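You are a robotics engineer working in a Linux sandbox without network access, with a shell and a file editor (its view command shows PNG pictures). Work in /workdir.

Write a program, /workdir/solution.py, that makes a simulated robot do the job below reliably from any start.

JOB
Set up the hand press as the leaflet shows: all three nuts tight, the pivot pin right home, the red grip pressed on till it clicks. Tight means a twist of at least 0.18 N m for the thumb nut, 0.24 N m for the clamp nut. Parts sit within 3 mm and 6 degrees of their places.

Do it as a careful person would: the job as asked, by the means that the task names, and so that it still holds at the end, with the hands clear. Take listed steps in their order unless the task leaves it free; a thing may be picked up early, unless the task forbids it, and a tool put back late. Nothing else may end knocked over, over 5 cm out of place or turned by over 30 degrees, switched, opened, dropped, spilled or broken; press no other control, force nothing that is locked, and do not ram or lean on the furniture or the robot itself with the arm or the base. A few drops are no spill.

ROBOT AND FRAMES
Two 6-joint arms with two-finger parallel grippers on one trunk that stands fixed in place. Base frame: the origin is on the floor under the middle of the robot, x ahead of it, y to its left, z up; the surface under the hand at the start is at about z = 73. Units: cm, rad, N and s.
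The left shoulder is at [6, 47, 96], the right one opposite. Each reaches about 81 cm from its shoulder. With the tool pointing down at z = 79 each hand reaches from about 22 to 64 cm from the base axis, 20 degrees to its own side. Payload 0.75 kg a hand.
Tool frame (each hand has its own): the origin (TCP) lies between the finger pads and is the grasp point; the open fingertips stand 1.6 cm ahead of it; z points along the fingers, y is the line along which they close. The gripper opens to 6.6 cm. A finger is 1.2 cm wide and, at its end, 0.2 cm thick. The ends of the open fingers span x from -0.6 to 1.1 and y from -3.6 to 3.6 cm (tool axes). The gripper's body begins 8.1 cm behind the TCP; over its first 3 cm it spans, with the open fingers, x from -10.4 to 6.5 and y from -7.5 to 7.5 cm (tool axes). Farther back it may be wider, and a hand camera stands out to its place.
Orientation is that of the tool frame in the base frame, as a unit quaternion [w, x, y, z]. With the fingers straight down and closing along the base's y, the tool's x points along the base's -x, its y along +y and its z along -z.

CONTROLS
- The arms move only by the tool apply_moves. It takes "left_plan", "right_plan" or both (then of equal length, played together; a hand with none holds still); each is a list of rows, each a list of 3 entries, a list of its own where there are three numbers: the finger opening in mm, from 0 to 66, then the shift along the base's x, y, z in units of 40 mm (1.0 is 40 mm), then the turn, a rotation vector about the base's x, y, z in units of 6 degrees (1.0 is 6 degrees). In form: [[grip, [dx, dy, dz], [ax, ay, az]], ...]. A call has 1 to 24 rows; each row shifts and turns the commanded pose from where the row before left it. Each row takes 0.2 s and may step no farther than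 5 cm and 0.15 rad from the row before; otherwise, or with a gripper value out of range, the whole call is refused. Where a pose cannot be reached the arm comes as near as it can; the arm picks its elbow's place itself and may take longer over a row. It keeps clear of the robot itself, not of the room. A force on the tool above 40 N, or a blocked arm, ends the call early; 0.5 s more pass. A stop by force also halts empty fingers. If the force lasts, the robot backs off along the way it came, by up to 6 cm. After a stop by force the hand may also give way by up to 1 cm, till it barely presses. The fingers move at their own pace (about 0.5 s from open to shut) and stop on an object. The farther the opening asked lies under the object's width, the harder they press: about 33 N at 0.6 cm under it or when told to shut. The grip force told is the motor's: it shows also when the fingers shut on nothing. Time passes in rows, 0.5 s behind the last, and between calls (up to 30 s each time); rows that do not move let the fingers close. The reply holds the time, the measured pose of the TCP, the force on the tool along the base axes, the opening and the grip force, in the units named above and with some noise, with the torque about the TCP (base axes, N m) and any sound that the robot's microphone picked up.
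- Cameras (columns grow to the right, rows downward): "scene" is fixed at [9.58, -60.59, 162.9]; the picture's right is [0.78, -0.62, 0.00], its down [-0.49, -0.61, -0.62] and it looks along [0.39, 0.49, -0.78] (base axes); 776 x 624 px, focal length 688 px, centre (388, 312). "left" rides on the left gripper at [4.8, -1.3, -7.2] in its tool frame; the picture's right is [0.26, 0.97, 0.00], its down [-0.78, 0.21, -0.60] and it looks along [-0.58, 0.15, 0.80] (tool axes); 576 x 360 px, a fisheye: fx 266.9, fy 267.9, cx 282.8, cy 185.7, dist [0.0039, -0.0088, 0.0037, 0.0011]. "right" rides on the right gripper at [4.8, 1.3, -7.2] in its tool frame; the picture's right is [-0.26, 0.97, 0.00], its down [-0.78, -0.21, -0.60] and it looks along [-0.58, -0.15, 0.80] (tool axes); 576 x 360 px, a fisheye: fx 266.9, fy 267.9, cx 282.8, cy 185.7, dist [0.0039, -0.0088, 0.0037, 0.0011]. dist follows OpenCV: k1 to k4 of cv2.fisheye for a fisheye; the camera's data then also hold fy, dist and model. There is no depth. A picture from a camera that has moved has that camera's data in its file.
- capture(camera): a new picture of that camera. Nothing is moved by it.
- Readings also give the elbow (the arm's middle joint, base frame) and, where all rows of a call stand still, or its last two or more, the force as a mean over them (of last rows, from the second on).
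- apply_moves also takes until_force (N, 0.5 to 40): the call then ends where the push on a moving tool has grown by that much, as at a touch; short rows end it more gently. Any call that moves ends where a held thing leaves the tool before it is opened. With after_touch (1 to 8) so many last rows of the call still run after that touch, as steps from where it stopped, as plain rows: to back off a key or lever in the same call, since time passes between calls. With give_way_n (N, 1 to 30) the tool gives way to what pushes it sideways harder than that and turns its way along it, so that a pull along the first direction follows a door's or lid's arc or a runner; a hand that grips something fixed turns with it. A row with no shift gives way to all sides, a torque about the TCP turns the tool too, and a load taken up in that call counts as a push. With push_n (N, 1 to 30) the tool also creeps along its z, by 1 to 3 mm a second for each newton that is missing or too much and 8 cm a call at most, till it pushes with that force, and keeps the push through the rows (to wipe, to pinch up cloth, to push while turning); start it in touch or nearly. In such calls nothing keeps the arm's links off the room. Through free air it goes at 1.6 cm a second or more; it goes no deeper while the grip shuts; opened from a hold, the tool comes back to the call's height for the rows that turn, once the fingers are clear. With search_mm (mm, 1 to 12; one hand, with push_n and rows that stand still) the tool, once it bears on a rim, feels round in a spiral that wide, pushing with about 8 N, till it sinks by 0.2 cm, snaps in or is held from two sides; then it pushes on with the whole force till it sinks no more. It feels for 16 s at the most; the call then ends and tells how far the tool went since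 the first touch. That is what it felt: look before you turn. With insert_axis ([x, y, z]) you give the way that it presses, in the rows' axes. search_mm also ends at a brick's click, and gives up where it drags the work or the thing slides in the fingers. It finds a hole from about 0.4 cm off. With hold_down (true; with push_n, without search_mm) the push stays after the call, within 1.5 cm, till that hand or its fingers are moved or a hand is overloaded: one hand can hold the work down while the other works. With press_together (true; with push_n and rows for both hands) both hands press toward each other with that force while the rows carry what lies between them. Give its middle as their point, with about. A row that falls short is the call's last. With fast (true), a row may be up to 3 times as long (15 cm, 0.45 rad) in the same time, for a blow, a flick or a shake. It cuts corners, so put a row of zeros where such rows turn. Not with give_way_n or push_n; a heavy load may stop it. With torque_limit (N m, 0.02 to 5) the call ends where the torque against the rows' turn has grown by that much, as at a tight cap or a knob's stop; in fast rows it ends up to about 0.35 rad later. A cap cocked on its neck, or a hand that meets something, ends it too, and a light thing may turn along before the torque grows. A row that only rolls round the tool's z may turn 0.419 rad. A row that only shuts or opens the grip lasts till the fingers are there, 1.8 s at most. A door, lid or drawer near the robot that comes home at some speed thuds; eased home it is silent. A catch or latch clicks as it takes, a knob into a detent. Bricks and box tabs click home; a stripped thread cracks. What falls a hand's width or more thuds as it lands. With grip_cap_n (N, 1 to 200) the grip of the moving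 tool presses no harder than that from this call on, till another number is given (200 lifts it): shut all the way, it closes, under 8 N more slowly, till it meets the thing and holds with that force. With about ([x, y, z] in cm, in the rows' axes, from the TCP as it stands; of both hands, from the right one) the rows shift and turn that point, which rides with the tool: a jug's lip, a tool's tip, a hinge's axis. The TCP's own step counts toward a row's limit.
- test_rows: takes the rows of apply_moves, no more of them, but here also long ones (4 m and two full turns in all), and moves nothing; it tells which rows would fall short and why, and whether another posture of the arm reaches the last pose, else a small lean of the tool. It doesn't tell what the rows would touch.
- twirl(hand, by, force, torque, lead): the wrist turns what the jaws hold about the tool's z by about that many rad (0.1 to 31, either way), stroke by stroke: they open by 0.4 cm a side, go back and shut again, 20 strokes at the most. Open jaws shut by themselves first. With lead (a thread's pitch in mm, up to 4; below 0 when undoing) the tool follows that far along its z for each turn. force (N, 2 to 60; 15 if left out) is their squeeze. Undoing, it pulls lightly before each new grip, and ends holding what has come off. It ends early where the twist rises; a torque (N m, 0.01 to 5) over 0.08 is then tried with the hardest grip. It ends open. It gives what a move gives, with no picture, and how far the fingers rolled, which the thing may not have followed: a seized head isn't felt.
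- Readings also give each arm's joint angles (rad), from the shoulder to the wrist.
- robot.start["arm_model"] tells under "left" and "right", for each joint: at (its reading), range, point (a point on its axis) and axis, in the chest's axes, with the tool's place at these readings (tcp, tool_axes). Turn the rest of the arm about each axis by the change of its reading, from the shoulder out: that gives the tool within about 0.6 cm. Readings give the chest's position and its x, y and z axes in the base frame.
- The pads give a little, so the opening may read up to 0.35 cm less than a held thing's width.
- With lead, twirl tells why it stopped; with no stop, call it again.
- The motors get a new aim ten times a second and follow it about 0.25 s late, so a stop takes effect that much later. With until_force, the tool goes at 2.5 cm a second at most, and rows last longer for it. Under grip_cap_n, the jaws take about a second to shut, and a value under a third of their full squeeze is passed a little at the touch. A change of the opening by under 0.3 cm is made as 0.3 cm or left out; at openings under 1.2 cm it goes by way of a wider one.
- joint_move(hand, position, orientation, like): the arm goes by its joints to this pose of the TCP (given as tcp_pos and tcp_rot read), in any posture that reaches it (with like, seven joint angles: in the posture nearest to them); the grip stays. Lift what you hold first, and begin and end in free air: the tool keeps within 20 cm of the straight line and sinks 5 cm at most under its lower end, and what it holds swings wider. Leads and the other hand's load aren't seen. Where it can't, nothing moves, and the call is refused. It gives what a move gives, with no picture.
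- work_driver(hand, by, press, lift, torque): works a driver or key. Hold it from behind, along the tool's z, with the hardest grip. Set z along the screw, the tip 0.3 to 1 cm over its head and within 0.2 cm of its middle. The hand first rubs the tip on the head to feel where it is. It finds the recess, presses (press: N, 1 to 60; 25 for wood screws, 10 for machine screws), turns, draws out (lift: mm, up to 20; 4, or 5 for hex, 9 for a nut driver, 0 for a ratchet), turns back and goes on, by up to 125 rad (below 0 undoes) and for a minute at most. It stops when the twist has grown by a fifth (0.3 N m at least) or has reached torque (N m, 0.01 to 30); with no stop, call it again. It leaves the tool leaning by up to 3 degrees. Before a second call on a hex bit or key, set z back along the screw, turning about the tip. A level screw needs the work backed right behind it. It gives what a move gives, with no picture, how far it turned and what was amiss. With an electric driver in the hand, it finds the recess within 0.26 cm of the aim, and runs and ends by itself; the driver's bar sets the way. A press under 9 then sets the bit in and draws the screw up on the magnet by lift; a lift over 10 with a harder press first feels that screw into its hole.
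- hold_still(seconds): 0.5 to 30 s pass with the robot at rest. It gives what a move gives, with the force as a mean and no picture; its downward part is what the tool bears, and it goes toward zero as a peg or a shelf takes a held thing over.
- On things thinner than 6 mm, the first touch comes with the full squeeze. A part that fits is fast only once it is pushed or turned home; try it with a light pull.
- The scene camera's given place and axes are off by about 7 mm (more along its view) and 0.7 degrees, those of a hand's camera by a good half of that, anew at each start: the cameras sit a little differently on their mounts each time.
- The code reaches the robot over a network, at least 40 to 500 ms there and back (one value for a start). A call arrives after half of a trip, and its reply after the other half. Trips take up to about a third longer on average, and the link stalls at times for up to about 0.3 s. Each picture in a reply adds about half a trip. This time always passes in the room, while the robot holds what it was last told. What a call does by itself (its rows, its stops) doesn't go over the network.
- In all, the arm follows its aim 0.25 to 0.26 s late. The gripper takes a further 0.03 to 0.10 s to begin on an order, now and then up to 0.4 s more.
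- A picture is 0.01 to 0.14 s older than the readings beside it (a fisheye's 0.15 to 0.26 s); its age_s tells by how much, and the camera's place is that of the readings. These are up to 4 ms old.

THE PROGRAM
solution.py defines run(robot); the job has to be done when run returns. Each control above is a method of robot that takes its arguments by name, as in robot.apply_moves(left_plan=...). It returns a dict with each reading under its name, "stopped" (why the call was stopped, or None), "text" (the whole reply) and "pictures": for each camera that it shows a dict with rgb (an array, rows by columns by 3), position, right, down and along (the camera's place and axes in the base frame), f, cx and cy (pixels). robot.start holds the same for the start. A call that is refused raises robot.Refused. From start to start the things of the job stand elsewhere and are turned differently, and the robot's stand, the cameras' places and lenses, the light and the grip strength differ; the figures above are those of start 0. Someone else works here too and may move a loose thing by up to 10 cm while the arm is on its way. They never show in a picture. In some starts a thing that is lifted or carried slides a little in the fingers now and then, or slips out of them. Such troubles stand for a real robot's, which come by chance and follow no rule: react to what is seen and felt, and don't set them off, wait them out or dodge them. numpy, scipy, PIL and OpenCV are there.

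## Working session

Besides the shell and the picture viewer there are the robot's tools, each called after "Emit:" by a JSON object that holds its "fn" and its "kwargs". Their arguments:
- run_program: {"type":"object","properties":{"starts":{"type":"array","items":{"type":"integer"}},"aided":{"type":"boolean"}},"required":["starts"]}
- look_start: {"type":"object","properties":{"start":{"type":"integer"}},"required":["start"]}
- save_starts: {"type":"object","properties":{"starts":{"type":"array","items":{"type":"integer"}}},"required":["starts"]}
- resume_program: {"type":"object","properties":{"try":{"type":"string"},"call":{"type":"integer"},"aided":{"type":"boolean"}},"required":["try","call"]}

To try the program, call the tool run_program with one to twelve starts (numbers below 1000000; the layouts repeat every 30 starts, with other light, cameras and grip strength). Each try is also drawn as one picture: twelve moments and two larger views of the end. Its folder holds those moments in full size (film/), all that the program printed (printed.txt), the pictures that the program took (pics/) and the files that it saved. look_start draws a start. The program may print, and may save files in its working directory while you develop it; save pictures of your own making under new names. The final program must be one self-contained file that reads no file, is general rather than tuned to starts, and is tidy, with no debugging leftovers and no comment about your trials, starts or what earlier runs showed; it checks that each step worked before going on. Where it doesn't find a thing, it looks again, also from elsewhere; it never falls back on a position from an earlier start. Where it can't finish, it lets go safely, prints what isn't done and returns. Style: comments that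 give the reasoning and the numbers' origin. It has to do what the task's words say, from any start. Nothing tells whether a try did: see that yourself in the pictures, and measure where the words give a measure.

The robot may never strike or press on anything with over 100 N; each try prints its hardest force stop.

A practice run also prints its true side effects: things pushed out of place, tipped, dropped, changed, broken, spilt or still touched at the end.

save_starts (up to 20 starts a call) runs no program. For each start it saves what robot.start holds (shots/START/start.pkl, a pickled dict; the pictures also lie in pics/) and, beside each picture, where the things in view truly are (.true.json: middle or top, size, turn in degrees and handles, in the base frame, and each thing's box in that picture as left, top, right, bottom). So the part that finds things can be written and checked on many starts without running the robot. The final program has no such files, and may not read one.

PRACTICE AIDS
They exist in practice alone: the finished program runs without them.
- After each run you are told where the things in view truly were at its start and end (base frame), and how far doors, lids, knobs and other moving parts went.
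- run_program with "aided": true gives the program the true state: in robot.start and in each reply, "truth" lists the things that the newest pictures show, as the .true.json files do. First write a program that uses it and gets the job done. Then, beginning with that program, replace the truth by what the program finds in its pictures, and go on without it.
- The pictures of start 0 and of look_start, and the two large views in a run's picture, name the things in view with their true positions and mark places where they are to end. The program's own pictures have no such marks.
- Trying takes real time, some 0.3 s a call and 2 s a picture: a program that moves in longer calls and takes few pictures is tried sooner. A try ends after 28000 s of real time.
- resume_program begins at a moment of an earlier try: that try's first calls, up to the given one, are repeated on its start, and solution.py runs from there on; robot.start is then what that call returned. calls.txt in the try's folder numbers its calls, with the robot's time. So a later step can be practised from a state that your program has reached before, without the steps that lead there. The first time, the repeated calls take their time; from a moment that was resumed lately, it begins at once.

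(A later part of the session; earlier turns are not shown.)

```bash
cd /workdir && cat src/f_arm.py src/g_world.py
```

```text
# ---------------------------------------------------------------- one arm

def loft(sections, spacing):
    """Points on the skin of a body with the cross sections [(z, x0, x1, y0, y1), ...]."""
    def spaced(a, b):
        return np.linspace(a, b, int(np.ceil(np.abs(b - a).max() / spacing)) + 1)

    sections, points = np.array(sections, float), []
    for z, x0, x1, y0, y1 in np.vstack([spaced(a, b) for a, b in zip(sections, sections[1:])]):
        points += [p for p in grid(spaced(x0, x1), spaced(y0, y1), [z])
                   if p[0] in (x0, x1) or p[1] in (y0, y1) or z in sections[[0, -1], 0]]
    return np.unique(points, axis=0)


def hull_of(points):
    return np.unique(ConvexHull(points).equations.round(3), axis=0)


OPEN = 6.6
# The hand in its tool frame, from its outlines in pictures; a finger's y counts from its pad.
PAD = loft([(-1, -1.15, 1.5, 0, 0), (1.62, -0.15, 0.9, 0, 0)], 0.15)
FINGERTIP = loft([(-2, -1.65, 1.8, 0.3, 1.9), (0.45, -0.65, 1.15, 0, 0.8), (1.62, -0.15, 0.9, 0, 0.25)], 0.62)
FINGER_ROOT = loft([(-7, -2.4, 2.4, 0.6, 2.8), (-5.2, -3, 3, 0.6, 2.8), (-2, -1.65, 1.8, 0.3, 1.9)], 1.7)
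PALM = [loft(sections, 1.9) for sections in (
    [(-10, -2.9, 2.3, -7.5, 7.5), (-7.1, -2.8, 2.3, -7.5, 7.5)],                                    # rail
    [(-9.3, 3.5, 5.3, -2.5, 2.5), (-8.2, 3.5, 6.5, -2.5, 2.5), (-7.1, 3.8, 5.7, -2.5, 2.5)],        # camera
    [(-13.8, -8.2, -5, -2.6, 2.6), (-11.6, -11.7, -5, -2.6, 2.6), (-9.4, -10.7, -5, -2.6, 2.6)],    # bracket
    [(-15, -3.6, 3, -3.5, 3.5), (-8.3, -4, 2.2, -3.3, 3.9)])]                                       # motor
PALM.append(loft([(-23, -3.5, 3.5, -3.5, 3.5), (-15, -3.5, 3.5, -3.5, 3.5)], 3.5))                  # wrist
CAMERA_MOUNTS = {"left": pose([4.838, -1.275, -7.23], rot([-0.5437, -0.4183, 1.2648])),
                 "right": pose([4.838, 1.275, -7.23], rot([-0.4481, -0.5825, 1.7599]))}
FOREARM_POINTS = loft([(-3, -3.5, 3.5, -3.5, 3.5), (FOREARM, -3.5, 3.5, -3.5, 3.5)], 4)


def both_fingers(points, opening):
    return [(points + Y * opening / 2) * [1, side, 1] for side in (1, -1)]


class Arm:
    """Relates an arm's readings to where its hand truly is in the press's frame, and moves it.

    Joint angles q are always as the motors read them. The truth differs by 18 fixed errors: of
    the joints' zeros, the shoulder's place and the camera's mount. Each picture refines them.
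    """
    # Within the joints' ranges the elbow stays bent and doesn't swing back, where a wall may be,
    # and the wrist stays clear of its flip at zero. Far parts need all of the shoulder's 70 degrees.
    LOWEST = np.array([-100, -15, 22, -170, 10, -170]) * DEG
    HIGHEST = np.array([100, 70, 160, 170, 115, 170]) * DEG
    # With friction and sag, a joint's aim has to lead it by this much: going down and going up.
    LEADS = np.array([[-0.1, -2.1, -0.8, -0.2, -0.2, -0.2], [0.1, -0.1, 0.0, 0.2, 0.2, 0.2]]) * DEG
    # How large the fixed errors may be, and what they leave unexplained in one picture.
    SPREAD = np.diag([*np.array([1, 0.7, 0.7, 3, 3, 3, 0.3, 0.3, 2]) * DEG, 6, 6, 0.5,
                      *[0.3 * DEG] * 3, 0.4, 0.4, 0.4]) ** 2
    WOBBLE = np.diag([0.08 * DEG] * 3 + [0.04] * 3) ** 2

    def __init__(self, robot, readings, side):
        self.robot, self.readings, self.side = robot, readings, side
        self.sign = 1 if side == "left" else -1
        self.stand = pose([6, 47 * self.sign, 96])
        self.lens = Lens(robot.start["pictures"][side])
        self.mount = CAMERA_MOUNTS[side]
        self.disagreements = []
        # Until it is seen, the press may be anywhere that both arms reach, on a board on the table.
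        self.guess = shifted(self.stand, [-50, 0, -73 + TABLE])
        self.errors, self.covariance, self.sightings = np.zeros(18), self.SPREAD, []
        self.parked = np.array([-8 * self.sign, -11, 102, 0, 72, 0]) * DEG
        self.aim, self.leads, self.rising = self.q, self.LEADS.copy(), np.zeros(6, int)
        self.opening, self.load, self.in_hand = OPEN, None, None

    def read(self, name):
        return np.array(self.readings[f"{self.side}_{name}"])

    def tcp_read(self):
        return pose(self.read("tcp_pos"), Rotation.from_quat(np.roll(self.read("tcp_rot"), -1)).as_matrix())

    def capture(self):
        """A picture and the joint angles at which it was taken."""
        picture = self.robot.capture(camera=self.side)["pictures"][self.side]
        axes = rot(rotvec(np.transpose([picture[k] for k in ("right", "down", "along")])))
        tool = pose(picture["position"], axes) @ inv(self.mount)
        # Pictures and readings disagree on the tool's place by a steady millimetre or so.
        self.disagreements.append((self.tcp_read() - tool)[:3, 3])
        return picture["rgb"], inverse(inv(self.stand) @ shifted(tool, np.median(self.disagreements, axis=0)))

    @property
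    def q(self):
        return inverse(inv(self.stand) @ self.tcp_read())   # the TCP is read more finely than the joints

    @property
    def width(self):
        return float(self.read("gripper_width"))

    @property
    def shoulder(self):
        return nudged(self.guess, self.errors[6:12])

    def tool(self, q=None):
        return self.shoulder @ forward((self.q if q is None else q) + self.errors[:6])

    def solve(self, tool):
        return inverse(inv(self.shoulder) @ tool) - self.errors[:6]

    def reaches(self, q, spare=0.0):
        # Rolled far round, the hand's bracket meets the forearm unless the wrist is fairly straight.
        bracket = q[..., 4] + spare < np.interp(np.abs(q[..., 5]), [60 * DEG, 90 * DEG], [115 * DEG, 77 * DEG])
        return (q > self.LOWEST + spare).all(-1) & (q < self.HIGHEST - spare).all(-1) & bracket

    def camera(self, q, errors):
        return (nudged(self.guess, errors[..., 6:12]) @ forward(q + errors[..., :6])
                @ nudged(self.mount, errors[..., 12:]))

    def camera_slopes(self, qs):
        """For each of the joint angles, the camera's pose and its steps per unit of each error."""
        trials = self.errors + 1e-5 * np.eye(19, 18, -1)
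        cameras = self.camera(np.repeat(qs, 19, axis=0), np.tile(trials, (len(qs), 1)))
        steps = step_to(np.repeat(cameras[::19], 19, axis=0), cameras) / 1e-5
        return cameras[::19], steps.reshape(-1, 19, 6)[:, 1:].swapaxes(1, 2)

    def camera_doubt(self, q):
        J = self.camera_slopes([q])[1][0]
        return J @ self.covariance @ J.T + self.WOBBLE

    def learn(self, q, camera, information):
        """Fit the errors anew to all camera poses found so far; one that doesn't agree counts less."""
        self.sightings.append((q, camera, inv(inv(information) + self.WOBBLE)))
        qs, cameras, weights = map(np.array, zip(*self.sightings))
        for tolerance in (1e4, 100, 12, 12):
            expected, J = self.camera_slopes(qs)
            misses = step_to(expected, cameras)[..., None]
            pull = J.swapaxes(1, 2) @ weights / (1 + misses.swapaxes(1, 2) @ weights @ misses / tolerance)
            self.covariance = inv((pull @ J).sum(0) + inv(self.SPREAD))
            self.errors += self.covariance @ ((pull @ misses).sum(0)[:, 0] - inv(self.SPREAD) @ self.errors)

    def load_points(self):
        return None if self.load is None else place(self.in_hand, self.load.shape.points)

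    def fingers(self):
        return both_fingers(FINGERTIP, self.width) + both_fingers(FINGER_ROOT, self.width)

    def forearm(self, q):
        elbow, wrist, _ = links(q + self.errors[:6])
        return self.shoulder @ pose(elbow, turn_onto(Z, wrist - elbow))

    def bodies(self):
        return [place(self.tool(), b) for b in self.fingers() + PALM] + [place(self.forearm(self.q), FOREARM_POINTS)]

    def bulk(self):
        return np.vstack(self.bodies() + ([place(self.tool(), self.load_points())] if self.load else []))

    def jump(self, q):
        """Go by the joints. Unlike rows, this tells the motors' aim outright and picks the posture."""
        aim = q + self.LEADS.mean(0)
        M = self.stand @ forward(aim)
        like = np.insert(q * [-self.sign, 1, 1, -self.sign, 1, -self.sign], 2, 0)
        self.readings.update(self.robot.joint_move(
            hand=self.side, position=M[:3, 3].tolist(), like=like.tolist(),
            orientation=np.roll(Rotation.from_matrix(M[:3, :3]).as_quat(), 1).tolist()))
        self.aim = aim
        self.send([aim])

    def send(self, aims, **options):
        """Play joint aims as rows. Returns why the robot stopped early, or None."""
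        aims = np.array(aims)
        for part in np.array_split(aims, -(-len(aims) // 24)):
            poses = forward(np.vstack([self.aim, part]))
            rows = [[10 * self.opening, (s[3:] / 4).tolist(), (s[:3] / (6 * DEG)).tolist()]
                    for s in step_to(poses[:-1], poses[1:])]
            self.readings.update(self.robot.apply_moves(**{self.side + "_plan": rows}, **options))
            self.aim = part[-1]
            if self.readings["stopped"]:
                self.aim = self.q
                return self.readings["stopped"]
        return None

    def follow(self, path, touching=False, pause=0, **options):
        """Move through joint angles, aiming ahead by the leads; in free air, measure those anew."""
        aims, last, joints = [self.aim], self.q, np.arange(6)
        for q in path:
            moving = np.abs(q - last) > 0.015 * DEG
            self.rising, last = np.where(moving, q > last, self.rising), np.where(moving, q, last)
            aims.append(q + self.leads[self.rising, joints])
        stopped = self.send(spaced_out(aims + aims[-1:] * pause, 4.8, 0.145), **options)
        if not (touching or stopped):
            usual = self.LEADS[self.rising, joints]
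            self.leads[self.rising, joints] = usual + (self.aim - self.q - usual).clip(-1.2 * DEG, 1.2 * DEG)
        return stopped

    def grip(self, opening, force=200):
        self.opening = opening
        self.send([self.aim] * 2, grip_cap_n=force)

    def glide(self, goal, pace=0.5, **options):
        """Move the tool in a straight line, by `pace` a row."""
        start = self.tool()
        step = step_to(start, goal)
        count = int(max(norm(step[3:]) / pace, norm(step[:3]) / 0.08)) + 1
        return self.follow(self.solve(nudged(start, np.outer(np.arange(1, count + 1) / count, step))), **options)


def spaced_out(corners, shift, turn):
    """Joint angles after the first of `corners` and through the rest, in bounded steps of the tool."""
    path = []
    for a, b in zip(corners, corners[1:]):
        poses = forward(np.linspace(a, b, 9))
        steps = step_to(poses[:-1], poses[1:])
        count = int(8 * max(norm(steps[:, 3:], axis=1).max() / shift, norm(steps[:, :3], axis=1).max() / turn,
                            np.abs(b - a).max() / 8 / 0.2)) + 1
        path += list(np.linspace(a, b, count + 1)[1:])
# ---------------------------------------------------------------- what stands where

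class Relief:
    """The height of all that stands on the table, as a map for quick tests of many points."""
    CELL, CORNER, SIZE = 0.2, np.array([-70, -75]), (600, 750)

    def __init__(self, solids, beneath=None):
        self.height = np.full(self.SIZE, TABLE, np.float32) if beneath is None else beneath.height.copy()
        self.padded = {}
        for solid in solids:
            (i0, j0), (i1, j1) = self.cells(solid.vertices.min(0)), self.cells(solid.vertices.max(0)) + 1
            feet = grid(np.arange(i0, i1), np.arange(j0, j1), [0]) * self.CELL + [*self.CORNER, 0]
            bottom, top = passage(solid.hull, feet, Z)
            patch = self.height[i0:i1, j0:j1]
            patch[:] = np.maximum(patch, np.where(bottom < top, top, TABLE).reshape(patch.shape))

    def cells(self, points):
        return ((points[..., :2] - self.CORNER) / self.CELL + 0.5).astype(int).clip(0, np.array(self.SIZE) - 1)

    def room(self, points, margin):
        """The least height of each set of points over all that lies within `margin` sideways."""
        if margin not in self.padded:
            disc = cv2.getStructuringElement(cv2.MORPH_ELLIPSE, (2 * round(margin / self.CELL) + 1,) * 2)
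            self.padded[margin] = cv2.dilate(self.height, disc)
        at = self.cells(points)
        return (points[..., 2] - self.padded[margin][at[..., 0], at[..., 1]]).min(-1)


class Thing:
    def __init__(self, name, shape, M=None):
        self.name, self.shape, self.pose = name, shape, M
        self.fitted = M is not None     # in its place on the press, so that it serves as a landmark


class Cell:
    """The two arms and all they know of the table; moves them about without touching anything."""
    TRAVEL_ROOM = 2.0   # covers the joints' friction band and their lag on the way

    def __init__(self, robot):
        self.robot, self.readings = robot, dict(robot.start)
        self.arms = [Arm(robot, self.readings, side) for side in ("left", "right")]
        self.things = [Thing("press", shape, np.eye(4)) for shape in FIXED]
        self.ground = self.lay_out_room(unexplored=True)
        self.reliefs = {}

    def other(self, arm):
        return self.arms[arm is self.arms[0]]

    def lay_out_room(self, unexplored=False):
        """Keep off the robot's deck, mast and shoulders, and within its width: walls may stand beside it."""
        (x, left), (_, right) = [arm.shoulder[:2, 3] for arm in self.arms]
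        solids = [box((-70, x + 12), (-75, 75), (TABLE, 9.7)), box((-70, x + 5), (right + 37, left - 37), (0, 99)),
                  box((-70, 50), (left + 11, 75), (TABLE, 99)), box((-70, 50), (-75, right - 11), (TABLE, 99)),
                  rod(7, (0, 35), x, left), rod(7, (0, 35), x, right)]
        if unexplored:
            solids += [box((-70, 50), (-75, 75), (TABLE, 11)), box((20, 50), (-75, 75), (TABLE, 30))]
        return Relief(solids)

    def present(self, without=()):
        return [t for t in self.things if t.pose is not None and t not in without]

    def hulls(self, without=()):
        return [s.hull @ inv(t.pose) for t in self.present(without) for s in t.shape.solids]

    def relief(self, without=()):
        things = self.present([*without, *(arm.load for arm in self.arms)])
        key = id(self.ground), np.array([t.pose for t in things]).tobytes()
        if key not in self.reliefs:
            self.reliefs = dict(list(self.reliefs.items())[-1:])
            self.reliefs[key] = Relief([s.moved(t.pose) for t in things for s in t.shape.solids], self.ground)
        return self.reliefs[key]

    def clear(self, arm, q, margin, opening=None, without=(), load=None, alone=False, beside=0.0):
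        """For each of the joint angles: in reach, with the fingertips and load `margin` off all else?

        The rest of the hand, whose points lie wider apart, keeps a little more. `alone` leaves the
        other arm out of account, and `beside` asks for more room sideways.
        """
        relief, tools, good = self.relief(without), arm.tool(q), arm.reaches(q, -DEG)
        opening = np.broadcast_to(max(arm.width, arm.opening) if opening is None else opening, len(q))
        bodies = [(tools @ pose(np.outer(opening, Y * side / 2)), points * [1, side, 1], room)
                  for points, room in ((FINGERTIP, margin), (FINGER_ROOT, max(margin, 0.6))) for side in (1, -1)]
        bodies += [(tools, np.vstack(PALM), max(margin, 0.6))] + ([] if load is None else [(tools, load, margin)])
        for frames, points, room in bodies:
            good[good] = relief.room(place(frames[good], points), max(room, beside)) > room
        if good.any() and not alone:
            forearms = place(arm.forearm(q[good]), FOREARM_POINTS)
            own = np.concatenate([forearms] + [place(frames[good], thinned(p, 4)) for frames, p, _ in bodies], 1)
            gaps = cKDTree(self.other(arm).bulk()).query(own, distance_upper_bound=4 + margin)[0]
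            good[good] = np.isinf(gaps).all(1) & (relief.room(forearms, 2.0) > 2)
        return good

    def route(self, arm, goal):
        """Corners of a free way to the goal, direct or by raised poses; None if there is none."""
        start, load = arm.q, arm.load_points()
        ends, upward = np.array([start, goal]), np.array([0, -1, 0.1, 0, 0, 0])
        detours = [np.zeros((0, 6))]
        for up in (0.06, 0.12, 0.2, 0.35):
            detours += [[ends.mean(0) + up * upward], ends + up * upward]
        for spread in np.linspace(0.05, 0.3, 40):
            near = ends + spread * (random.normal(size=(2, 6)) * random.random((2, 1)) + upward)
            detours += [np.insert(near, 1, ends.mean(0) + random.random(6) * (arm.parked - ends.mean(0)), axis=0)]
        for detour in detours:
            corners = [start, *np.clip(detour, arm.LOWEST, arm.HIGHEST), goal]
            path = spaced_out(corners, 1.5, 0.12)
            # The ends may lie closer to things than the way between them.
            away = norm(arm.tool(path)[:, None, :3, 3] - arm.tool(ends)[:, :3, 3], axis=2).min(1) > 5
            if all(self.clear(arm, q, room, load=load).all()
                   for q, room in ((path[away], self.TRAVEL_ROOM), (path[~away], 0.6)) if len(q)):
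                return corners
        return None

    def travel(self, arm, goal):
        corners = self.route(arm, goal)
        if corners is None:
            raise Setback("no free way for the arm")
        arm.leads = arm.LEADS.copy()
        if arm.follow(spaced_out(corners, 4, 0.13), touching=True, pause=3):
            raise Setback("the arm was stopped on its way")

    def park(self, arm):
        if np.abs(arm.q - arm.parked).max() > 0.1:
            self.travel(arm, arm.parked)


class Setback(Exception):
    """A step went wrong in a way that a fresh look and another try may mend."""
```

```bash
cd /workdir && cat src/h_eyes.py src/i_part.py src/j_hands.py
```

```text
# ---------------------------------------------------------------- looking

class Eyes(Cell):
    """Takes pictures from well chosen places and fits the known shapes to them."""

    def look(self, arm):
        """A picture whose camera is placed by the board and the press; the arm learns from it."""
        rgb, q = arm.capture()
        for holder in self.arms:
            if holder.load:
                holder.load.pose = holder.tool() @ holder.in_hand
        expected, doubt = arm.camera(q, arm.errors), arm.camera_doubt(q)
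        own = [place(inv(expected) @ arm.tool(q), points) for points in arm.fingers()]
        view = View(rgb, arm.lens, expected, own + [place(inv(expected), b) for b in self.other(arm).bodies()])
        fits = [self.fit_camera(view, expected, expected, doubt)]
        while len(fits) < 4 and max(fit[1].support for fit in fits) < 0.72 and len(arm.sightings) < 6:
            fits.append(self.fit_camera(view, self.search_camera(view, expected, doubt), expected, doubt))
        view.pose, evidence = max(fits, key=lambda fit: fit[1].found - 0.3 * fit[1].expected)
        view.support = evidence.support
        if view.support > 0.55:
            information = evidence.information + 0.01 * np.eye(6)
            arm.learn(q, nudged(view.pose, -inv(information) @ evidence.pull), information)
        else:
            view.pose = expected
        view.tool = arm.tool(q)
        view.balance(self.hulls())
        return view

    def search_camera(self, view, expected, doubt):
        """The camera pose within the doubt that best lays the board and base on their colours."""
        def rate(steps, blur):
            worlds = view.pose @ inv(nudged(expected, steps))
            found, length = sum(np.array(view.rate(shape, worlds, blur)) for shape in (BOARD, BASE))
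            return found / (length + 600) - 0.002 * dot(steps @ inv(doubt), steps)

        def vary(steps, scale):
            # Differences between good poses point along the valley in which the best one lies.
            along = random.permutation(steps) - random.permutation(steps)
            return steps + 0.4 * along + scale * random.multivariate_normal(np.zeros(6), doubt, len(steps))

        stages = [(14, 0.3), (14, 0.15), (7, 0.1), (7, 0.05), (4, 0.03), (4, 0)]
        return nudged(expected, evolve(rate, vary, vary(np.zeros((1000, 6)), 1), stages)[0])

    def fit_camera(self, view, start, expected, doubt):
        step, view.pose = np.zeros(6), start
        for reach in (7, 4, 2, 2, 2):
            view.pose = nudged(view.pose, -step)
            evidence = sum((view.evidence(t.shape, t.pose, self.hulls([t]), reach, view.pose[:3, 3])
                            for t in self.things if t.fitted), Evidence())
            step = inv(evidence.information + inv(doubt)) @ (evidence.pull + inv(doubt) @ step_to(expected, view.pose))
        return view.pose, evidence

    def fit_part(self, part, start, views, doubt, reaches=(8, 5, 3, 2, 2)):
        """The pose that best fits the views, given the doubt about `start` at the part's middle."""
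        hulls, middle = self.hulls([part]), pose(part.shape.centre)
        M, step = start @ middle, np.zeros(6)
        for reach in reaches:
            M = nudged(M, step)
            evidence = sum((view.evidence(part.shape, M @ inv(middle), hulls, reach, M[:3, 3]) for view in views),
                           Evidence())
            step = inv(evidence.information + inv(doubt)) @ (evidence.pull + inv(doubt) @ step_to(M, start @ middle))
        return nudged(M, step) @ inv(middle), evidence

    def viewpoints(self, arm, points, distances, elevations, besides=()):
        """Joint angles from which the arm sees the points well, and otherwise than `besides` do."""
        count, centre = 2500, points.mean(0)
        outward = about(Z, random.uniform(0, 2 * np.pi, count)) @ about(Y, -random.uniform(*elevations, count) * DEG) @ X
        slant = rot(random.normal(size=(count, 3)) * [0.3, 0.2, 0])
        axes = turn_onto(Z, -outward) @ about(Z, random.uniform(0, 2 * np.pi, count)) @ slant
        cameras = pose(centre + outward * random.uniform(*distances, (count, 1)), axes)
        q = arm.solve(cameras @ inv(arm.mount))
        keep = arm.reaches(q, 3 * DEG)
        q, cameras, outward = q[keep], cameras[keep], outward[keep]
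        if not len(q):
            return q, np.zeros(0)
        area = arm.lens.open_area([place(inv(arm.mount), p) for p in arm.fingers()])
        in_picture = lookup(blurred(area, 12) > 0.9, arm.lens.project(place(inv(cameras), points)))
        hulls = [h for h in self.hulls() if outside(h, points).mean() > 0.3]
        hulls = grown(hulls, -0.1) + grown([hull_of(b) for b in self.other(arm).bodies()], 0.3)
        merit = (in_picture & ~hidden(cameras[:, None, :3, 3], points, hulls)).mean(1)
        for camera in besides:
            merit *= 0.3 + 0.7 * np.sin(angle(outward, camera[:3, 3] - centre)).clip(0, 0.8) / 0.8
        merit -= 0.03 * np.abs(q - arm.q).max(1) + 0.1 * norm(cameras[:, :3, 3] - centre, axis=1) / distances[0]
        best = np.argsort(-merit)[:150]
        best = best[self.clear(arm, q[best], self.TRAVEL_ROOM)]
        return q[best], merit[best]

    def go_look(self, arm, points, distances, elevations=(30, 85), besides=()):
        for q in self.viewpoints(arm, points, distances, elevations, besides)[0][:4]:
            if self.route(arm, q):
                self.travel(arm, q)
                return self.look(arm)
        raise Setback("no place to look from")

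    def survey(self):
        """Pictures of the whole board and the table round it."""
        views = []
        for arm in self.arms:
            for x, y in ((-12, 9), (9, 9), (9, 31), (-12, 31)):
                patch = grid(x + np.linspace(-12, 12, 5), arm.sign * y + np.linspace(-13, 13, 5), [1])
                views.append(self.go_look(arm, patch, (27, 36), (48, 88)))
            self.park(arm)
        return views

    def find_press(self):
        """Look from high above until each arm has seen where the board and the base are."""
        for arm in self.arms:
            arm.jump(arm.parked)
        for arm in self.arms:
            for attempt in range(6):
                turn = about(Z, -arm.sign * (0.9 + 0.15 * attempt * (-1) ** attempt)) @ about(Y, np.pi - 0.3)
                arm.jump(inverse(inv(arm.stand) @ pose([42, arm.sign * (10 + 2 * attempt), 108], turn)))
                self.look(arm)
                if arm.sightings:
                    break
            else:
                raise Setback("the press's base is not to be seen")
            arm.jump(arm.parked)
        self.ground = self.lay_out_room(unexplored=True)
# ---------------------------------------------------------------- the job's parts

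class Part(Thing):
    """A loose part: where it belongs, which turns leave it the same, and how it can lie and be held.

    It goes into its place along `way`, meets the press `entry` before it is home, and may slide
    the last `slide` by itself. A pinch is (point, closing direction, width); the hand may be
    tilted about that direction. `tips` are the turns, in degrees, by which it can fall over.
    """
    PAD_MIDDLE = 0.35               # the tool's x at the middle of a pad
    BITES = (0.2, 0.7, 1.1)         # the tool's z at the pinch; the fingers end at 1.62

    def __init__(self, name, shape, goal, entry, pinches, turns=36, flips=False, tips=(), way=-Z, slide=0.0):
        super().__init__(name, shape)
        self.goal, self.entry, self.way, self.slide, self.round = goal, entry, way, slide, turns > 4
        self.symmetries = pose(R=about(Z, np.arange(turns) * 2 * np.pi / turns))
        if flips:
            over = turned(np.eye(4), about(X, np.pi), shape.centre)
            self.symmetries = np.concatenate([self.symmetries, self.symmetries @ over])
        self.rests = [pose([*-(R @ shape.centre)[:2], -(shape.vertices @ R[2]).min()], R)
                      for R in rot(np.array([0 * Z, *tips]) * DEG)]
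        grasps = []
        for (point, closing, width), bite in itertools.product(pinches, self.BITES):
            downward = np.transpose([np.cross(closing, -Z), closing, -Z])
            tilted = about(closing, np.arange(-180, 180, 6) * DEG) @ downward
            tools = pose(point, tilted) @ pose([-self.PAD_MIDDLE, 0, -bite])
            hand = np.vstack(both_fingers(np.vstack([FINGERTIP, FINGER_ROOT]), width + 0.9) + PALM[:3])
            off_middle = norm((point - shape.centre)[:2])
            grasps += [(tool, width, 2 * self.firmness(tool, width) - 0.1 * off_middle)
                       for tool in tools[shape.distance(place(tools, hand)).min(1) > 0.25]]
        self.grasps, self.widths, self.merits = map(np.array, zip(*grasps))

    def firmness(self, tool, width):
        """From 0 to 1: the wider the patch that a pad touches, the less the part can swivel."""
        patch = PAD[self.shape.distance(place(tool, PAD + Y * (width / 2 - 0.08))) < 0]
        return np.tanh(norm(patch - patch.mean(0), axis=1).mean() / 0.5) if len(patch) else 0.0

    def short_of(self, M, gap):
        return shifted(M, np.multiply.outer(gap, -self.way))

    @property
    def standoff(self):
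        """How far from home it is quite free of the press; the spindle stands over the column."""
        return self.entry + 1.0 + (SPINDLE_TOP - COLUMN_TOP) * (self.shape in (SPACER, HEAD))


def list_parts():
    """The parts in the leaflet's order. Each height is the sum of what lies beneath."""
    def on_column(z):
        return pose([COLUMN_X, 0, z])

    def across(width, *heights):
        return [((0, 0, z), Y, width) for z in heights]

    def either_way(*pinches):
        return [(point, sign * closing, width) for point, closing, width in pinches for sign in (1, -1)]

    return [
        Part("fence", FENCE, pose([STUD_X, 0, PLATE_TOP], about(Z, np.pi / 2)), 2.0,
             [((x, 0, z), Y, 2.2) for x in (0, -2.5, 2.5, -4, 4) for z in (0.8, 1.0)], turns=2, flips=True, tips=[90 * X]),
        Part("die", DIE, pose([DIE_X, 0, 0.9]), 1.1, across(2.58, 1.9, 2.1), tips=[90 * Y, 180 * Y]),
        Part("spacer", SPACER, on_column(PLATE_TOP), 13.6,
             across(3.2, 2.75, 4.3, 4.9) + [((0, 0, 4.5), unit(X + Y), 4.28)],
             turns=4, flips=True, tips=[90 * Y], slide=1.0),
        *[Part(f"{side} thumb nut", THUMB_NUT, pose([STUD_X, y, 3.2]), 0.8, across(2.45, 0.8, 0.9, 1.0),
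               flips=True, tips=[90 * Y])
          for side, y in (("left", STUD_Y), ("right", -STUD_Y))],
        Part("head", HEAD, on_column(7.5), 8.1,
             either_way(((-4.9, 0, 5.6), Y, 3.6), ((-5.6, 1, 5), X, 3.2), ((-5.6, -1, 5), X, 3.2),
                        ((0, 1, 7.6), X, 3.6), ((0, -1, 7.6), X, 3.6)), turns=1),
        Part("washer", WASHER, on_column(15.9), 1.3, across(3.0, 0.2), flips=True, slide=0.8),
        Part("clamp nut", CLAMP_NUT, on_column(16.3), 0.9, across(3.4, 1.0, 1.25), tips=[90 * Y]),
        Part("spring", SPRING, pose([DIE_X, 0, 10.3]), 0.5, across(2.12, 1.3, 1.55), flips=True, tips=[90 * Y]),
        Part("ram", RAM, pose([DIE_X, 0, 4.5]), 8.0, across(2.38, 8.4, 8.7), tips=[86 * Y]),
        Part("lever", LEVER, pose([-3.52, 0, 13.7]), 2.4, either_way(((-0.5, 0, 1.15), Y, 1.36)),
             turns=1, tips=[90 * X, -90 * X]),
        Part("pivot pin", PIN, pose([-0.3, 2.4, 14.7], about(X, np.pi / 2)), 4.2, across(1.58, 4.9, 5.2),
             tips=[84 * Y], way=Y),
        Part("red grip", GRIP, pose([-6.91, 0, 16.4]), 4.8, across(2.33, 3.2, 4.6), tips=[90 * Y])]
# ---------------------------------------------------------------- picking up and setting down

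@dataclasses.dataclass
class Carry:
    """One arm's way of taking a part from `start` to `end`, which may be its final place."""
    arm: Arm
    grasp: np.ndarray
    width: float
    start: np.ndarray
    end: np.ndarray
    final: bool


class Hands(Eyes):
    NARROW, WIDE = 1.1, 2.4     # how much wider than a part the fingers open, where they must and may

    def holds(self, arm, part, poses, grasps, shift):
        """The merit of each of the grasps (columns) at each pose (rows), and the best of the part's turns.

        The hand must be clear there, and the arm must also reach the pose moved by `shift`.
        All poses have the same side up, so the first tells which grasps come from above.
        """
        in_part = part.symmetries[:, None] @ part.grasps[grasps]
        rising = poses[0, 2, :3] @ in_part[..., :3, :3]
        from_above = (rising[..., 2] < 0.1) & (np.abs(rising[..., 1]) < np.abs(rising[..., 1]).min() + 0.15)
        merit = np.full((len(poses), *from_above.shape), -np.inf, np.float32)
        at = np.argwhere(np.broadcast_to(from_above & (np.abs(rising[..., 1]) < 0.5), merit.shape))
        for batch in np.array_split(at, len(at) // 4000 + 1) if len(at) else []:
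            tools = poses[batch[:, 0]] @ in_part[batch[:, 1], batch[:, 2]]
            q, away, widths = arm.solve(tools), arm.solve(shifted(tools, shift)), part.widths[grasps][batch[:, 2]]
            good = arm.reaches(q, 0.5 * DEG) & arm.reaches(away, DEG)
            good[good] = self.clear(arm, q[good], 0.2, widths[good] + self.NARROW, [part], alone=True)
            roomy = self.clear(arm, q[good], 0.2, widths[good] + self.WIDE, [part], alone=True, beside=0.6)
            easy = sum(0.15 * arm.reaches(end[good], spare * DEG) for end in (q, away) for spare in (6, 14))
            merit[tuple(batch[good].T)] = 0.5 * roomy + easy - 0.5 * tools[good, 2, 2] - 0.05 * np.abs(q[good, 5])
        return merit.max(1), merit.argmax(1)

    def free_spots(self, part, rest):
        """Poses in which the part could wait on the board, well clear of all else."""
        yaws = [0] if part.round and rest[2, 2] > 0.99 else np.arange(0, 360, 15) * DEG
        spots = grid(np.arange(-18, 9, 2), np.arange(-34, 35, 2), yaws)
        poses = pose(spots * [1, 1, 0], about(Z, spots[:, 2])) @ rest
        points = place(poses, part.shape.points) * [1, 1, 0]
        inside = outside(BOARD.solids[0].hull[:-2], points).max(1) < -1
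        return random.permutation(poses[inside & (self.relief([part]).room(points, 2.0) > -0.1)])[:len(yaws) * 30]

    def plan(self, part):
        """The next carry: to the part's place if an arm can do that, else to where a new grip is taken."""
        def rate(poses, shift, worth=None):
            """Merits and turns by pose, arm and grasp; with `worth` only for grasps that have any."""
            merit = np.full((len(poses), 2, len(part.grasps)), -np.inf)
            turn = np.zeros(merit.shape, int)
            for a, arm in enumerate(self.arms):
                grasps = np.arange(len(part.grasps)) if worth is None else np.flatnonzero(worth[a] > -np.inf)
                if len(grasps) and len(poses):
                    merit[:, a, grasps], turn[:, a, grasps] = self.holds(arm, part, poses, grasps, shift)
            return merit + (part.merits if worth is None else worth), turn

        def best(poses, merit, turn, final):
            i, a, g = np.unravel_index(merit.argmax(), merit.shape)
            return Carry(self.arms[a], part.grasps[g], part.widths[g], part.pose @ part.symmetries[first_turn[a, g]],
                         poses[i] @ part.symmetries[turn[i, a, g]], final)

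        (first,), (first_turn,) = rate(part.pose[None], 3 * Z)
        last, turn = rate(part.short_of(part.goal, [part.slide]), (part.slide - part.standoff) * part.way)
        if (first + last).max() > -np.inf:
            return best([part.goal], first + last - part.merits, turn, True)
        spots, onward = [self.free_spots(part, rest) for rest in part.rests], last[0]
        for _ in range(2):
            useful = []
            for poses in spots:
                worth = rate(poses, 3 * Z, onward)[0].max((1, 2))
                poses, worth = poses[worth > -np.inf], worth[worth > -np.inf]
                merit, turn = rate(poses, 3 * Z, first)
                if np.isfinite(merit).any():
                    return best(poses, merit + worth[:, None, None], turn, False)
                useful.append(rate(poses[:12], 3 * Z)[0])
            onward = np.concatenate(useful).max(0, initial=-np.inf)
        raise Setback(f"no hand can get at the {part.name}")

    def hover(self, arm, tool):
        """Go to the lowest pose straight above `tool` that leaves room to travel."""
        q = arm.solve(shifted(tool, np.outer(np.arange(0, 12, 0.5), Z)))
        for margin in (self.TRAVEL_ROOM, 1.0):
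            free = self.clear(arm, q, margin, load=arm.load_points())
            if free.any():
                return self.travel(arm, q[free][0])
        raise Setback("no room above the place")

    def pick(self, part, carry):
        arm, part.pose = carry.arm, carry.start
        at_part = arm.solve(part.pose @ carry.grasp)[None]
        roomy = self.clear(arm, at_part, 0.2, carry.width + self.WIDE, [part], beside=0.6)[0]
        arm.opening = min(OPEN, carry.width + (self.WIDE if roomy else self.NARROW))
        self.hover(arm, part.pose @ carry.grasp)
        self.confirm(part, self.look(arm))
        tool = part.pose @ carry.grasp
        for height in (1.5, 0.5, 0):
            arm.glide(shifted(tool, height * Z))
        arm.grip(0)
        if abs(arm.width - carry.width) > 0.45:
            arm.grip(min(OPEN, arm.width + self.WIDE))
            raise Setback(f"the {part.name} isn't between the fingers")
        arm.load, arm.in_hand = part, inv(arm.tool()) @ part.pose
        arm.in_hand = shifted(arm.in_hand, -Y * (arm.in_hand @ carry.grasp)[1, 3])     # the fingers centre it
        self.rise(arm)

    def rise(self, arm):
        """Straight up, till there is room to travel."""
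        tools = shifted(arm.tool(), np.outer(np.arange(1, 20, 0.5), Z))
        for margin in (self.TRAVEL_ROOM, 1.0):
            free = self.clear(arm, arm.solve(tools), margin, load=arm.load_points())
            if free.any():
                return arm.glide(tools[free][0], pace=1.0)

    def release(self, arm):
        part = arm.load
        part.pose, arm.load = arm.tool() @ arm.in_hand, None
        arm.grip(min(OPEN, arm.width + self.NARROW + 0.2))

    def confirm(self, part, view):
        M, evidence = self.fit_part(part, part.pose, [view], np.diag([0.003, 0.003, 0.05, 0.2, 0.2, 0.02]) ** 2)
        if evidence.support < 0.5:
            raise Setback(f"the {part.name} is no longer where it was")
        part.pose = M

    def measure_load(self, arm, focus):
        """Fit the held part to a picture from each hand, so that the arm's own errors cancel."""
        part, watcher = arm.load, self.other(arm)
        views = [self.go_look(watcher, focus, (15, 26), (10, 60), [arm.camera(arm.q, arm.errors)]), self.look(arm)]
        axes = np.kron(np.eye(2), arm.tool()[:3, :3])
        doubt = axes @ np.diag([1.5 * DEG, 5 * DEG, 1.5 * DEG, 0.3, 0.2, 0.3]) ** 2 @ axes.T
        part.pose, evidence = self.fit_part(part, part.pose, views, doubt)
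        arm.in_hand = inv(views[1].tool) @ part.pose
        return views, evidence
```

```bash
cd /workdir && cat build.sh py lg sheet; for f in x_log x_truth x_ins x_sweep replay ed synth feas why track; do echo "#### $f"; cat dev/$f.py; done
```

```text
#!/bin/bash
# concatenates src/*.py into dev/core.py (and, with an argument, into solution.py)
cd /workdir; python3 - "$@" <<'PY'
import glob,sys
s='\n\n\n'.join(open(f).read().strip('\n') for f in sorted(glob.glob('src/*.py')))+'\n'
open('dev/core.py','w').write(s)
if sys.argv[1:]: open('solution.py','w').write(s+(''.join('\n\n'+open(f).read() for f in sys.argv[1:] if f!='final')))
PY
#!/bin/bash
# run a script (file or stdin) with dev/ on the path
cd /workdir/dev; PYTHONPATH=/workdir/dev:$PYTHONPATH exec python3 "$@"
#!/bin/bash
sed 's/  */ /g; s/\[ /[/g; s/ \]/]/g; s/np.float64//g; s/\(\.[0-9][0-9]\)[0-9]*/\1/g' "$@"
#!/bin/bash
# sh cols files... -> tmp/a.jpg
python3 - "$@" <<'P'
import sys,cv2,numpy as np
n=int(sys.argv[1]);I=[cv2.imread(f) for f in sys.argv[2:]];h=max(i.shape[0] for i in I);w=max(i.shape[1] for i in I)
I=[cv2.putText(cv2.copyMakeBorder(i,0,h-i.shape[0],0,w-i.shape[1],0),f.replace('runs/',''),(3,14),0,.5,(0,255,255)) for i,f in zip(I,sys.argv[2:])];I+=[I[0]*0]*(-len(I)%n)
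cv2.imwrite('/workdir/tmp/a.jpg',np.vstack([np.hstack(I[i:i+n]) for i in range(0,len(I),n)]))
P
#### x_log
import pickle,time,sys,traceback
cv2.setNumThreads(1)
np.set_printoptions(precision=2,suppress=True,linewidth=200)
LOG=open('log.txt','w')
def log(*a): print(*a,file=LOG,flush=True)
K6=np.r_[[1/DEG]*3,[10]*3]
class Spy:
    def __init__(s,r): s.r=r;s.start=r.start;s.Refused=r.Refused;s.n=0;s.truth={};s.f=open('calls.pkl','wb');s.keep('start',{},r.start)
    def keep(s,name,kw,out):
        for t in out.get('truth') or []: s.truth[t['name'],t['name']=='thumb nut' and t['centre'][1]>-2.5]=t
        o=dict(out);o.pop('text',None)
        if o.get('pictures'): o['pictures']={k:dict(p,rgb=cv2.imencode('.png',p['rgb'])[1]) for k,p in o['pictures'].items()}
        pickle.dump((name,kw,o),s.f);s.f.flush()
    def __getattr__(s,name):
        def call(**kw):
            out=getattr(s.r,name)(**kw);s.n+=1;s.keep(name,kw,out)
            extra=[l for l in out['text'].split('\n') if l and not l.startswith(('left_','right_','time_s','chest','left joints','right joints'))]
            if extra and name!='capture': log('   TEXT',s.n,' | '.join(extra)[:300])
            return out
        return call
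#### x_truth
KEY={'lower die':'die','guide fence':'fence','square spacer':'spacer','press head':'head','thick washer':'washer','return spring':'spring','press ram':'ram','press lever':'lever','pivot pin':'pivot pin','thumb nut':'thumb nut','clamp nut':'clamp nut','lever grip':'red grip'}
def from_truth(c,parts,things):
    base=[t for t in things if t['name']=='press base'][0];o=np.array([*base['centre'][:2],73.9])
    P={p.name:p for p in parts}
    for t in things:
        k=KEY.get(t['name'])
        if t['name']=='leaflet':
            c.things=[x for x in c.things if x.name!='leaflet']+[Thing('leaflet',LEAFLET,pose([*(t['centre']-o)[:2],TABLE],about(Z,(t['yaw']+90)*DEG))@pose([-9.6,0,0]))];c.things[-1].fitted=False
        if not k: continue
        M=pose(np.array([*t['centre'][:2],t['foot_top_z'][0]])-o,about(Z,t['yaw']*DEG))
        if k in('head','lever'): M=M@pose(R=about(Z,np.pi/2))
        if k=='head': M=M@pose([5.35,0,0])
        if k=='pivot pin': M=pose(t['centre']-o,about(X,np.pi/2))@pose([0,0,-2.75])
        if k=='thumb nut': k=('left ' if M[1,3]>0 else 'right ')+k
        P[k].pose=M
    return P
def draw(v,things,z=1,crop=None):
    im=cv2.resize(v.rgb[...,::-1],None,fx=z,fy=z,interpolation=cv2.INTER_CUBIC).copy()
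    things=[t for t in things if t.pose is not None]
    for t in things:
        H=[s.hull@inv(o.pose) for o in things if o is not t for s in o.shape.solids]
        for u in v.edges(t.shape,t.pose,H)[1]: cv2.circle(im,tuple(np.round(((u+0.5)*z-0.5)*8).astype(int).tolist()),6,(255,0,255),-1,cv2.LINE_AA,3)
    if crop is not None: im=cv2.getRectSubPix(im,(crop[1],crop[1]),tuple(((v.pixels(crop[0])+.5)*z).clip(0,5000).tolist()))
    return im
def snap(c,name,views,at):
    cv2.imwrite('s%03d_%s.jpg'%(c.robot.n,name.replace(' ','_')),np.hstack([draw(v,c.things,2,(at,480)) for v in views]))
def st(a,tag,goal=None):
    log('%4d %5.0f %-8s'%(a.robot.n,a.readings['time_s'],tag),a.side[0],'err',None if goal is None else step_to(goal,a.tool()@(a.in_hand if a.load else np.eye(4)))*K6,'F',a.read('wrist_force'),'T',a.read('ft_torque'),'w',a.width,a.read('grasp_force'),'lag',(a.aim-a.q)/DEG,a.readings['stopped'] or '')
#### x_ins
def run(robot):
    c=Hands(Spy(robot));c.find_press();V=c.survey()
    parts=list_parts();c.things+=parts;P=from_truth(c,parts,list(c.robot.truth.values()));c.ground=c.lay_out_room()
    for name in ('fence','die','spacer'):
      try:
        p=P[name];t=time.process_time();top=p.standoff
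        carry=c.plan(p)
        a=carry.arm;log(name,a.side,carry.final,carry.width,'tilt',angle((carry.end@carry.grasp)[:3,2],-Z)/DEG,'cpu',time.process_time()-t)
        if not carry.final: continue
        c.park(c.other(a));c.pick(p,carry);st(a,'picked');log('moved by look',step_to(carry.start,p.pose)*K6,'inhand',step_to(inv(carry.grasp),a.in_hand)*K6)
        at=lambda gap:p.short_of(carry.end,gap)@inv(a.in_hand)
        c.hover(a,at(top));a.glide(at(top));before=a.in_hand
        focus=place(p.short_of(carry.end,p.entry+.5),p.shape.points)
        views,e=c.measure_load(a,focus);snap(c,name,views,focus.mean(0))
        log('measured',[v.support for v in views],e.support,step_to(before,a.in_hand)*K6)
        if p.round: carry.end=pose(carry.end[:3,3],turn_onto(p.pose[:3,2],carry.end[:3,2])@p.pose[:3,:3])
        E=p.short_of(carry.end,p.entry);ok=0
        for k in range(8):
            for g in (0.9,0.5,0.15): a.glide(at(p.entry+g),pace=.2);st(a,'g%.2f'%g,E)
            a.glide(at(p.entry-.4),pace=.2,touching=True);st(a,'probe',E)
            ok+=(a.tool()@a.in_hand)[2,3]<E[2,3]-.15
            if k>=3 and (a.tool()@a.in_hand)[2,3]<E[2,3]-.15: break
        else: log('FAILED');return
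        for g in list(np.arange(p.entry-1.5,p.slide,-2))+[p.slide-.3]:
            a.glide(at(g),pace=.3,touching=True);st(a,'in%.1f'%g,p.short_of(carry.end,max(g,0)))
        c.release(a);c.rise(a);p.pose=p.goal
      except Setback as e: log('SETBACK',e);return
    for a in c.arms: c.park(a)
    log('cpu',time.process_time())
#### x_sweep
def sweep(c):
    a=c.arms[1];a.jump(a.parked);out={}
    q0=np.array([40,35,55,0,45,0])*DEG;a.jump(q0);base=a.aim.copy()
    for j,step,n in((0,.025,26),(4,.05,26),(3,.05,26),(2,.05,26)):
        for dither in(0,1):
            a.send([base-np.eye(6)[j]*2*DEG,base-np.eye(6)[j]*DEG,base]);R=[]
            for k in list(range(n//2))+list(range(n//2,-n//4,-1)):
                aim=base+np.eye(6)[j]*k*step*DEG;d=np.eye(6)[5]*1.5*DEG*dither
                a.send([aim+d,aim]);R.append(np.r_[k*step,(a.q-q0)/DEG,a.tcp_read()[:3,3]])
            out[j,dither]=np.array(R)
    pickle.dump(out,open('sweep.pkl','wb'))
def run(robot):
    c=Hands(Spy(robot))
    if robot.start['left_tcp_pos'][0]==28.06 or abs(robot.start['left_tcp_pos'][1]-7.43)<.1: return sweep(c)
    c.find_press();V=c.survey()
    parts=list_parts();c.things+=parts;P=from_truth(c,parts,list(c.robot.truth.values()));c.ground=c.lay_out_room()
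    p=P['die'];top=p.standoff
    carry=c.plan(p);a=carry.arm
    c.pick(p,carry)
    at=lambda gap:p.short_of(carry.end,gap)@inv(a.in_hand)
    c.hover(a,at(top));a.glide(at(top))
    focus=place(p.short_of(carry.end,p.entry+.5),p.shape.points)
    for off,mm,push in((X*.15,3,5),(Y*.15,5,5),(-X*.15,5,3),(-Y*.15,8,3)):
        a.glide(at(top));before=a.in_hand
        views,e=c.measure_load(a,focus);log('measured',e.support,step_to(before,a.in_hand)*K6)
        carry.end=pose(carry.end[:3,3],turn_onto(p.pose[:3,2],carry.end[:3,2])@p.pose[:3,:3]);E=p.short_of(carry.end,p.entry)
        for g in (0.9,0.6,0.3): a.glide(shifted(at(p.entry+g),off),pace=.2);st(a,'g%.2f'%g,E)
        a.send([a.aim]*3,push_n=push,search_mm=mm,insert_axis=[0,0,-1]);st(a,'search',E)
        a.send([a.aim-np.eye(6)[1]*4*DEG]);st(a,'up',E)
        a.jump(a.solve(at(top+2)))
#### replay
import os;os.environ['OMP_NUM_THREADS']='1';os.environ['OPENBLAS_NUM_THREADS']='1'
import sys,pickle,time,glob,json
from core import *
import core
cv2.setNumThreads(1)
np.set_printoptions(precision=2,suppress=True,linewidth=200)
K6=np.r_[[1/DEG]*3,[10]*3]
def calls(run):
    with open(f'/workdir/runs/{run}/calls.pkl','rb') as f:
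        while True:
            try: n,kw,o=pickle.load(f)
            except Exception: return
            for p in (o.get('pictures') or {}).values(): p['rgb']=cv2.imdecode(p['rgb'],1)
            yield n,kw,o
class Fake:
    def capture(s,camera): return s.out
def replay(run,cls=None,n=99):
    it=calls(run);r=Fake();r.start=next(it)[2];c=(cls or Eyes)(r);V=[]
    for name,kw,o in it:
        if name=='capture':
            r.out=o;V.append(c.look(c.arms[kw['camera']=='right']))
            if len(V)>=n: break
        else: c.readings.update(o)
    return c,V
def draw(v,things,z=1,crop=None):
    im=cv2.resize(v.rgb[...,::-1],None,fx=z,fy=z,interpolation=cv2.INTER_CUBIC).copy()
    things=[t for t in things if t.pose is not None]
    for t in things:
        H=[s.hull@inv(o.pose) for o in things if o is not t for s in o.shape.solids]
        for u in v.edges(t.shape,t.pose,H)[1]: cv2.circle(im,tuple(np.round(((u+0.5)*z-0.5)*8).astype(int).tolist()),6,(255,0,255),-1,cv2.LINE_AA,3)
    if crop is not None: im=cv2.getRectSubPix(im,(crop[1],crop[1]),tuple(((v.pixels(crop[0])+.5)*z).clip(0,5000).tolist()))
    return im
def sheet(I,n,name='/workdir/tmp/a.jpg'):
    I=list(I);I+=[I[0]*0]*(-len(I)%n);cv2.imwrite(name,np.vstack([np.hstack(I[i:i+n]) for i in range(0,len(I),n)]))
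#### ed
import glob,re
def _find(text):
    F=[f for f in sorted(glob.glob('/workdir/src/*.py')) if text in open(f).read()]
    assert len(F)==1,(text[:60],F);s=open(F[0]).read();assert s.count(text)==1,('twice',text[:60]);return F[0],s
def sub(a,b):
    f,s=_find(a);open(f,'w').write(s.replace(a,b))
def redef(head,new):
    """replace the def/class whose first line starts with head (including its indent)"""
    f,s=_find('\n'+head);i=s.index('\n'+head)+1;ind=len(head)-len(head.lstrip())
    m=re.compile(r'\n+ {0,%d}\S'%ind).search(s,i);j=m.start() if m else len(s.rstrip('\n'))
    if not new.strip(): i=len(s[:i].rstrip('\n'))
    open(f,'w').write(s[:i]+new.strip('\n')+s[j:])
#### synth
from replay import *
import pm
exec(open('/workdir/dev/x_truth.py').read().split('def draw')[0])
import copy
_P=list_parts()
def cell(s,cls=None):
    r=Fake();r.start=pickle.load(open(f'/workdir/shots/{s}/start.pkl','rb'));c=(cls or Hands)(r)
    T=pm.truth(s)
    B=[t for t in T if t['name']=='press base'] or [dict(name='press base',centre=np.add([t for t in T if t['name']=='press work board'][0]['centre'],[5,0,0]))]
    T=T+B;o=np.array([*B[0]['centre'][:2],73.9])
    for a in c.arms: a.guess=shifted(a.stand,-o);setq(a,a.parked)
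    parts=[copy.copy(p) for p in _P];c.things=[t for t in c.things if t.name=='press']+parts;c.parts=parts;P=from_truth(c,parts,T);c.ground=c.lay_out_room();c.o=o
    return c,P
def setq(a,q):
    M=a.stand@forward(q);a.readings[a.side+'_tcp_pos']=M[:3,3];a.readings[a.side+'_tcp_rot']=np.roll(Rotation.from_matrix(M[:3,:3]).as_quat(),1)
#### feas
from synth import *
for s in map(int,sys.argv[1:]):
    c,P=cell(s);out='%2d %s'%(s,c.o[:2]);t=time.process_time()
    for p in c.parts:
        out+=' |'+p.name.split()[-1][:4]
        try:
          for i in range(4):
            if p.pose is None: break
            k=c.plan(p);out+=' %s%.0f'%(k.arm.side[0].upper(),angle((k.end@k.grasp)[:3,2],-Z)/DEG);p.pose=k.end
            if k.final: break
        except Setback: out+=' XXX'
        p.pose=p.goal
    print(out,'%.1fs'%(time.process_time()-t),flush=True)
#### why
from synth import *
def why(c,p,M,shift):
    rel=c.relief([p])
    for a in c.arms:
        T=(M@p.symmetries[:,None]@p.grasps).reshape(-1,4,4);W=np.tile(p.widths,len(p.symmetries));k=(T[:,2,2]<.1)&(abs(T[:,2,1])<.3);T,W=T[k],W[k]
        r=np.maximum(*[norm(place(inv(a.shoulder)@shifted(T,s),[0,0,-WRIST_TO_TCP]),axis=1) for s in (0*Z,shift)])
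        k=a.reaches(a.solve(T),2*DEG)&a.reaches(a.solve(shifted(T,shift)),2*DEG)
        if not k.any(): print('    ',a.side,'min wrist %.1f'%r.min());continue
        T,W=T[k],W[k]
        R=np.array([[rel.room(place(t,pts),m)-m for pts,m in [(np.vstack(both_fingers(FINGERTIP,w+1.1)),.2),(np.vstack(both_fingers(FINGER_ROOT,w+1.1)),.6)]+[(b,1.) for b in PALM]] for t,w in zip(T,W)])
        i=R.min(1).argmax();print('    ',a.side,len(T),'tip root rail cam bracket motor',R[i],'tilt %.0f'%(angle(T[i,:3,2],-Z)/DEG),a.solve(T[i])/DEG)
if __name__=='__main__':
  for arg in sys.argv[1:]:
    s,n=arg.split(':');c,P=cell(int(s))
    for p in c.parts:
        if p.name.startswith(n): break
        p.pose=p.goal
    print(arg,c.o,p.pose[:3,3],np.arctan2(p.pose[1,0],p.pose[0,0])/DEG);why(c,p,p.pose,3*Z)
#### track
from replay import *
def track(run):
    """per arm: list of (commanded poses of rows (shoulder frame), q after, wrench after, time, kw)"""
    out={'left':[],'right':[]};cmd={}
    for i,(n,kw,o) in enumerate(calls(run)):
        for s in out:
            S=inv(pose([6,47 if s=='left' else -47,96]))
            if n=='joint_move' and kw['hand']==s: cmd[s]=S@pose(kw['position'],Rotation.from_quat(np.roll(kw['orientation'],-1)).as_matrix());rows=[cmd[s]]
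            elif n=='apply_moves' and s+'_plan' in kw:
                rows=[cmd[s]]
                for g,d,r in kw[s+'_plan']: rows.append(nudged(rows[-1],np.r_[np.array(r)*6*DEG,np.array(d)*4]))
                cmd[s]=rows[-1]
            else: continue
            M=S@pose(o[s+'_tcp_pos'],Rotation.from_quat(np.roll(o[s+'_tcp_rot'],-1)).as_matrix())
            if o['stopped']: cmd[s]=M
            q=inverse(M);J=jacobian(forward,q);tau=-J.T@np.r_[o[s+'_ft_torque'],np.array(o[s+'_wrist_force'])/100]
            out[s].append(dict(i=i,rows=np.array(rows),q=q,M=M,tau=tau,t=o['time_s'],kw=kw,aim=inverse(cmd[s]),F=np.array(o[s+'_wrist_force'])))
    return out
def plot(series,name='/workdir/tmp/a.jpg',n=3,line=False):
    I=[]
    for title,sets in series:
        im=np.full((400,600,3),255,np.uint8);A=np.vstack([np.c_[x,y] for x,y in sets]);lo,hi=A.min(0),A.max(0)+1e-9
        f=lambda P:((P-lo)/(hi-lo)*[540,-350]+[50,375]).astype(int)
        for k in range(2):
            st=10**np.floor(np.log10((hi-lo)[k]/2.5));st*=(1 if (hi-lo)[k]/st<10 else 2)
            for v in np.arange(np.ceil(lo[k]/st),hi[k]/st)*st:
                a,b=lo.copy(),hi.copy();a[k]=b[k]=v;cv2.line(im,f(a),f(b),(225,)*3);cv2.putText(im,'%g'%round(v,4),f(a)+([0,15] if k==0 else [-45,0]),0,.4,(0,0,0))
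        for (x,y),col in zip(sets,itertools.cycle([(255,0,0),(0,0,255),(0,150,0),(200,0,200),(0,150,200),(0,0,0)])):
            P=f(np.c_[x,y])
            for p in P: cv2.circle(im,p,2,col,-1)
            if line: cv2.polylines(im,[P],False,col)
        cv2.putText(im,title,(60,15),0,.5,(0,0,0));I.append(im)
    sheet(I,n,name)
```

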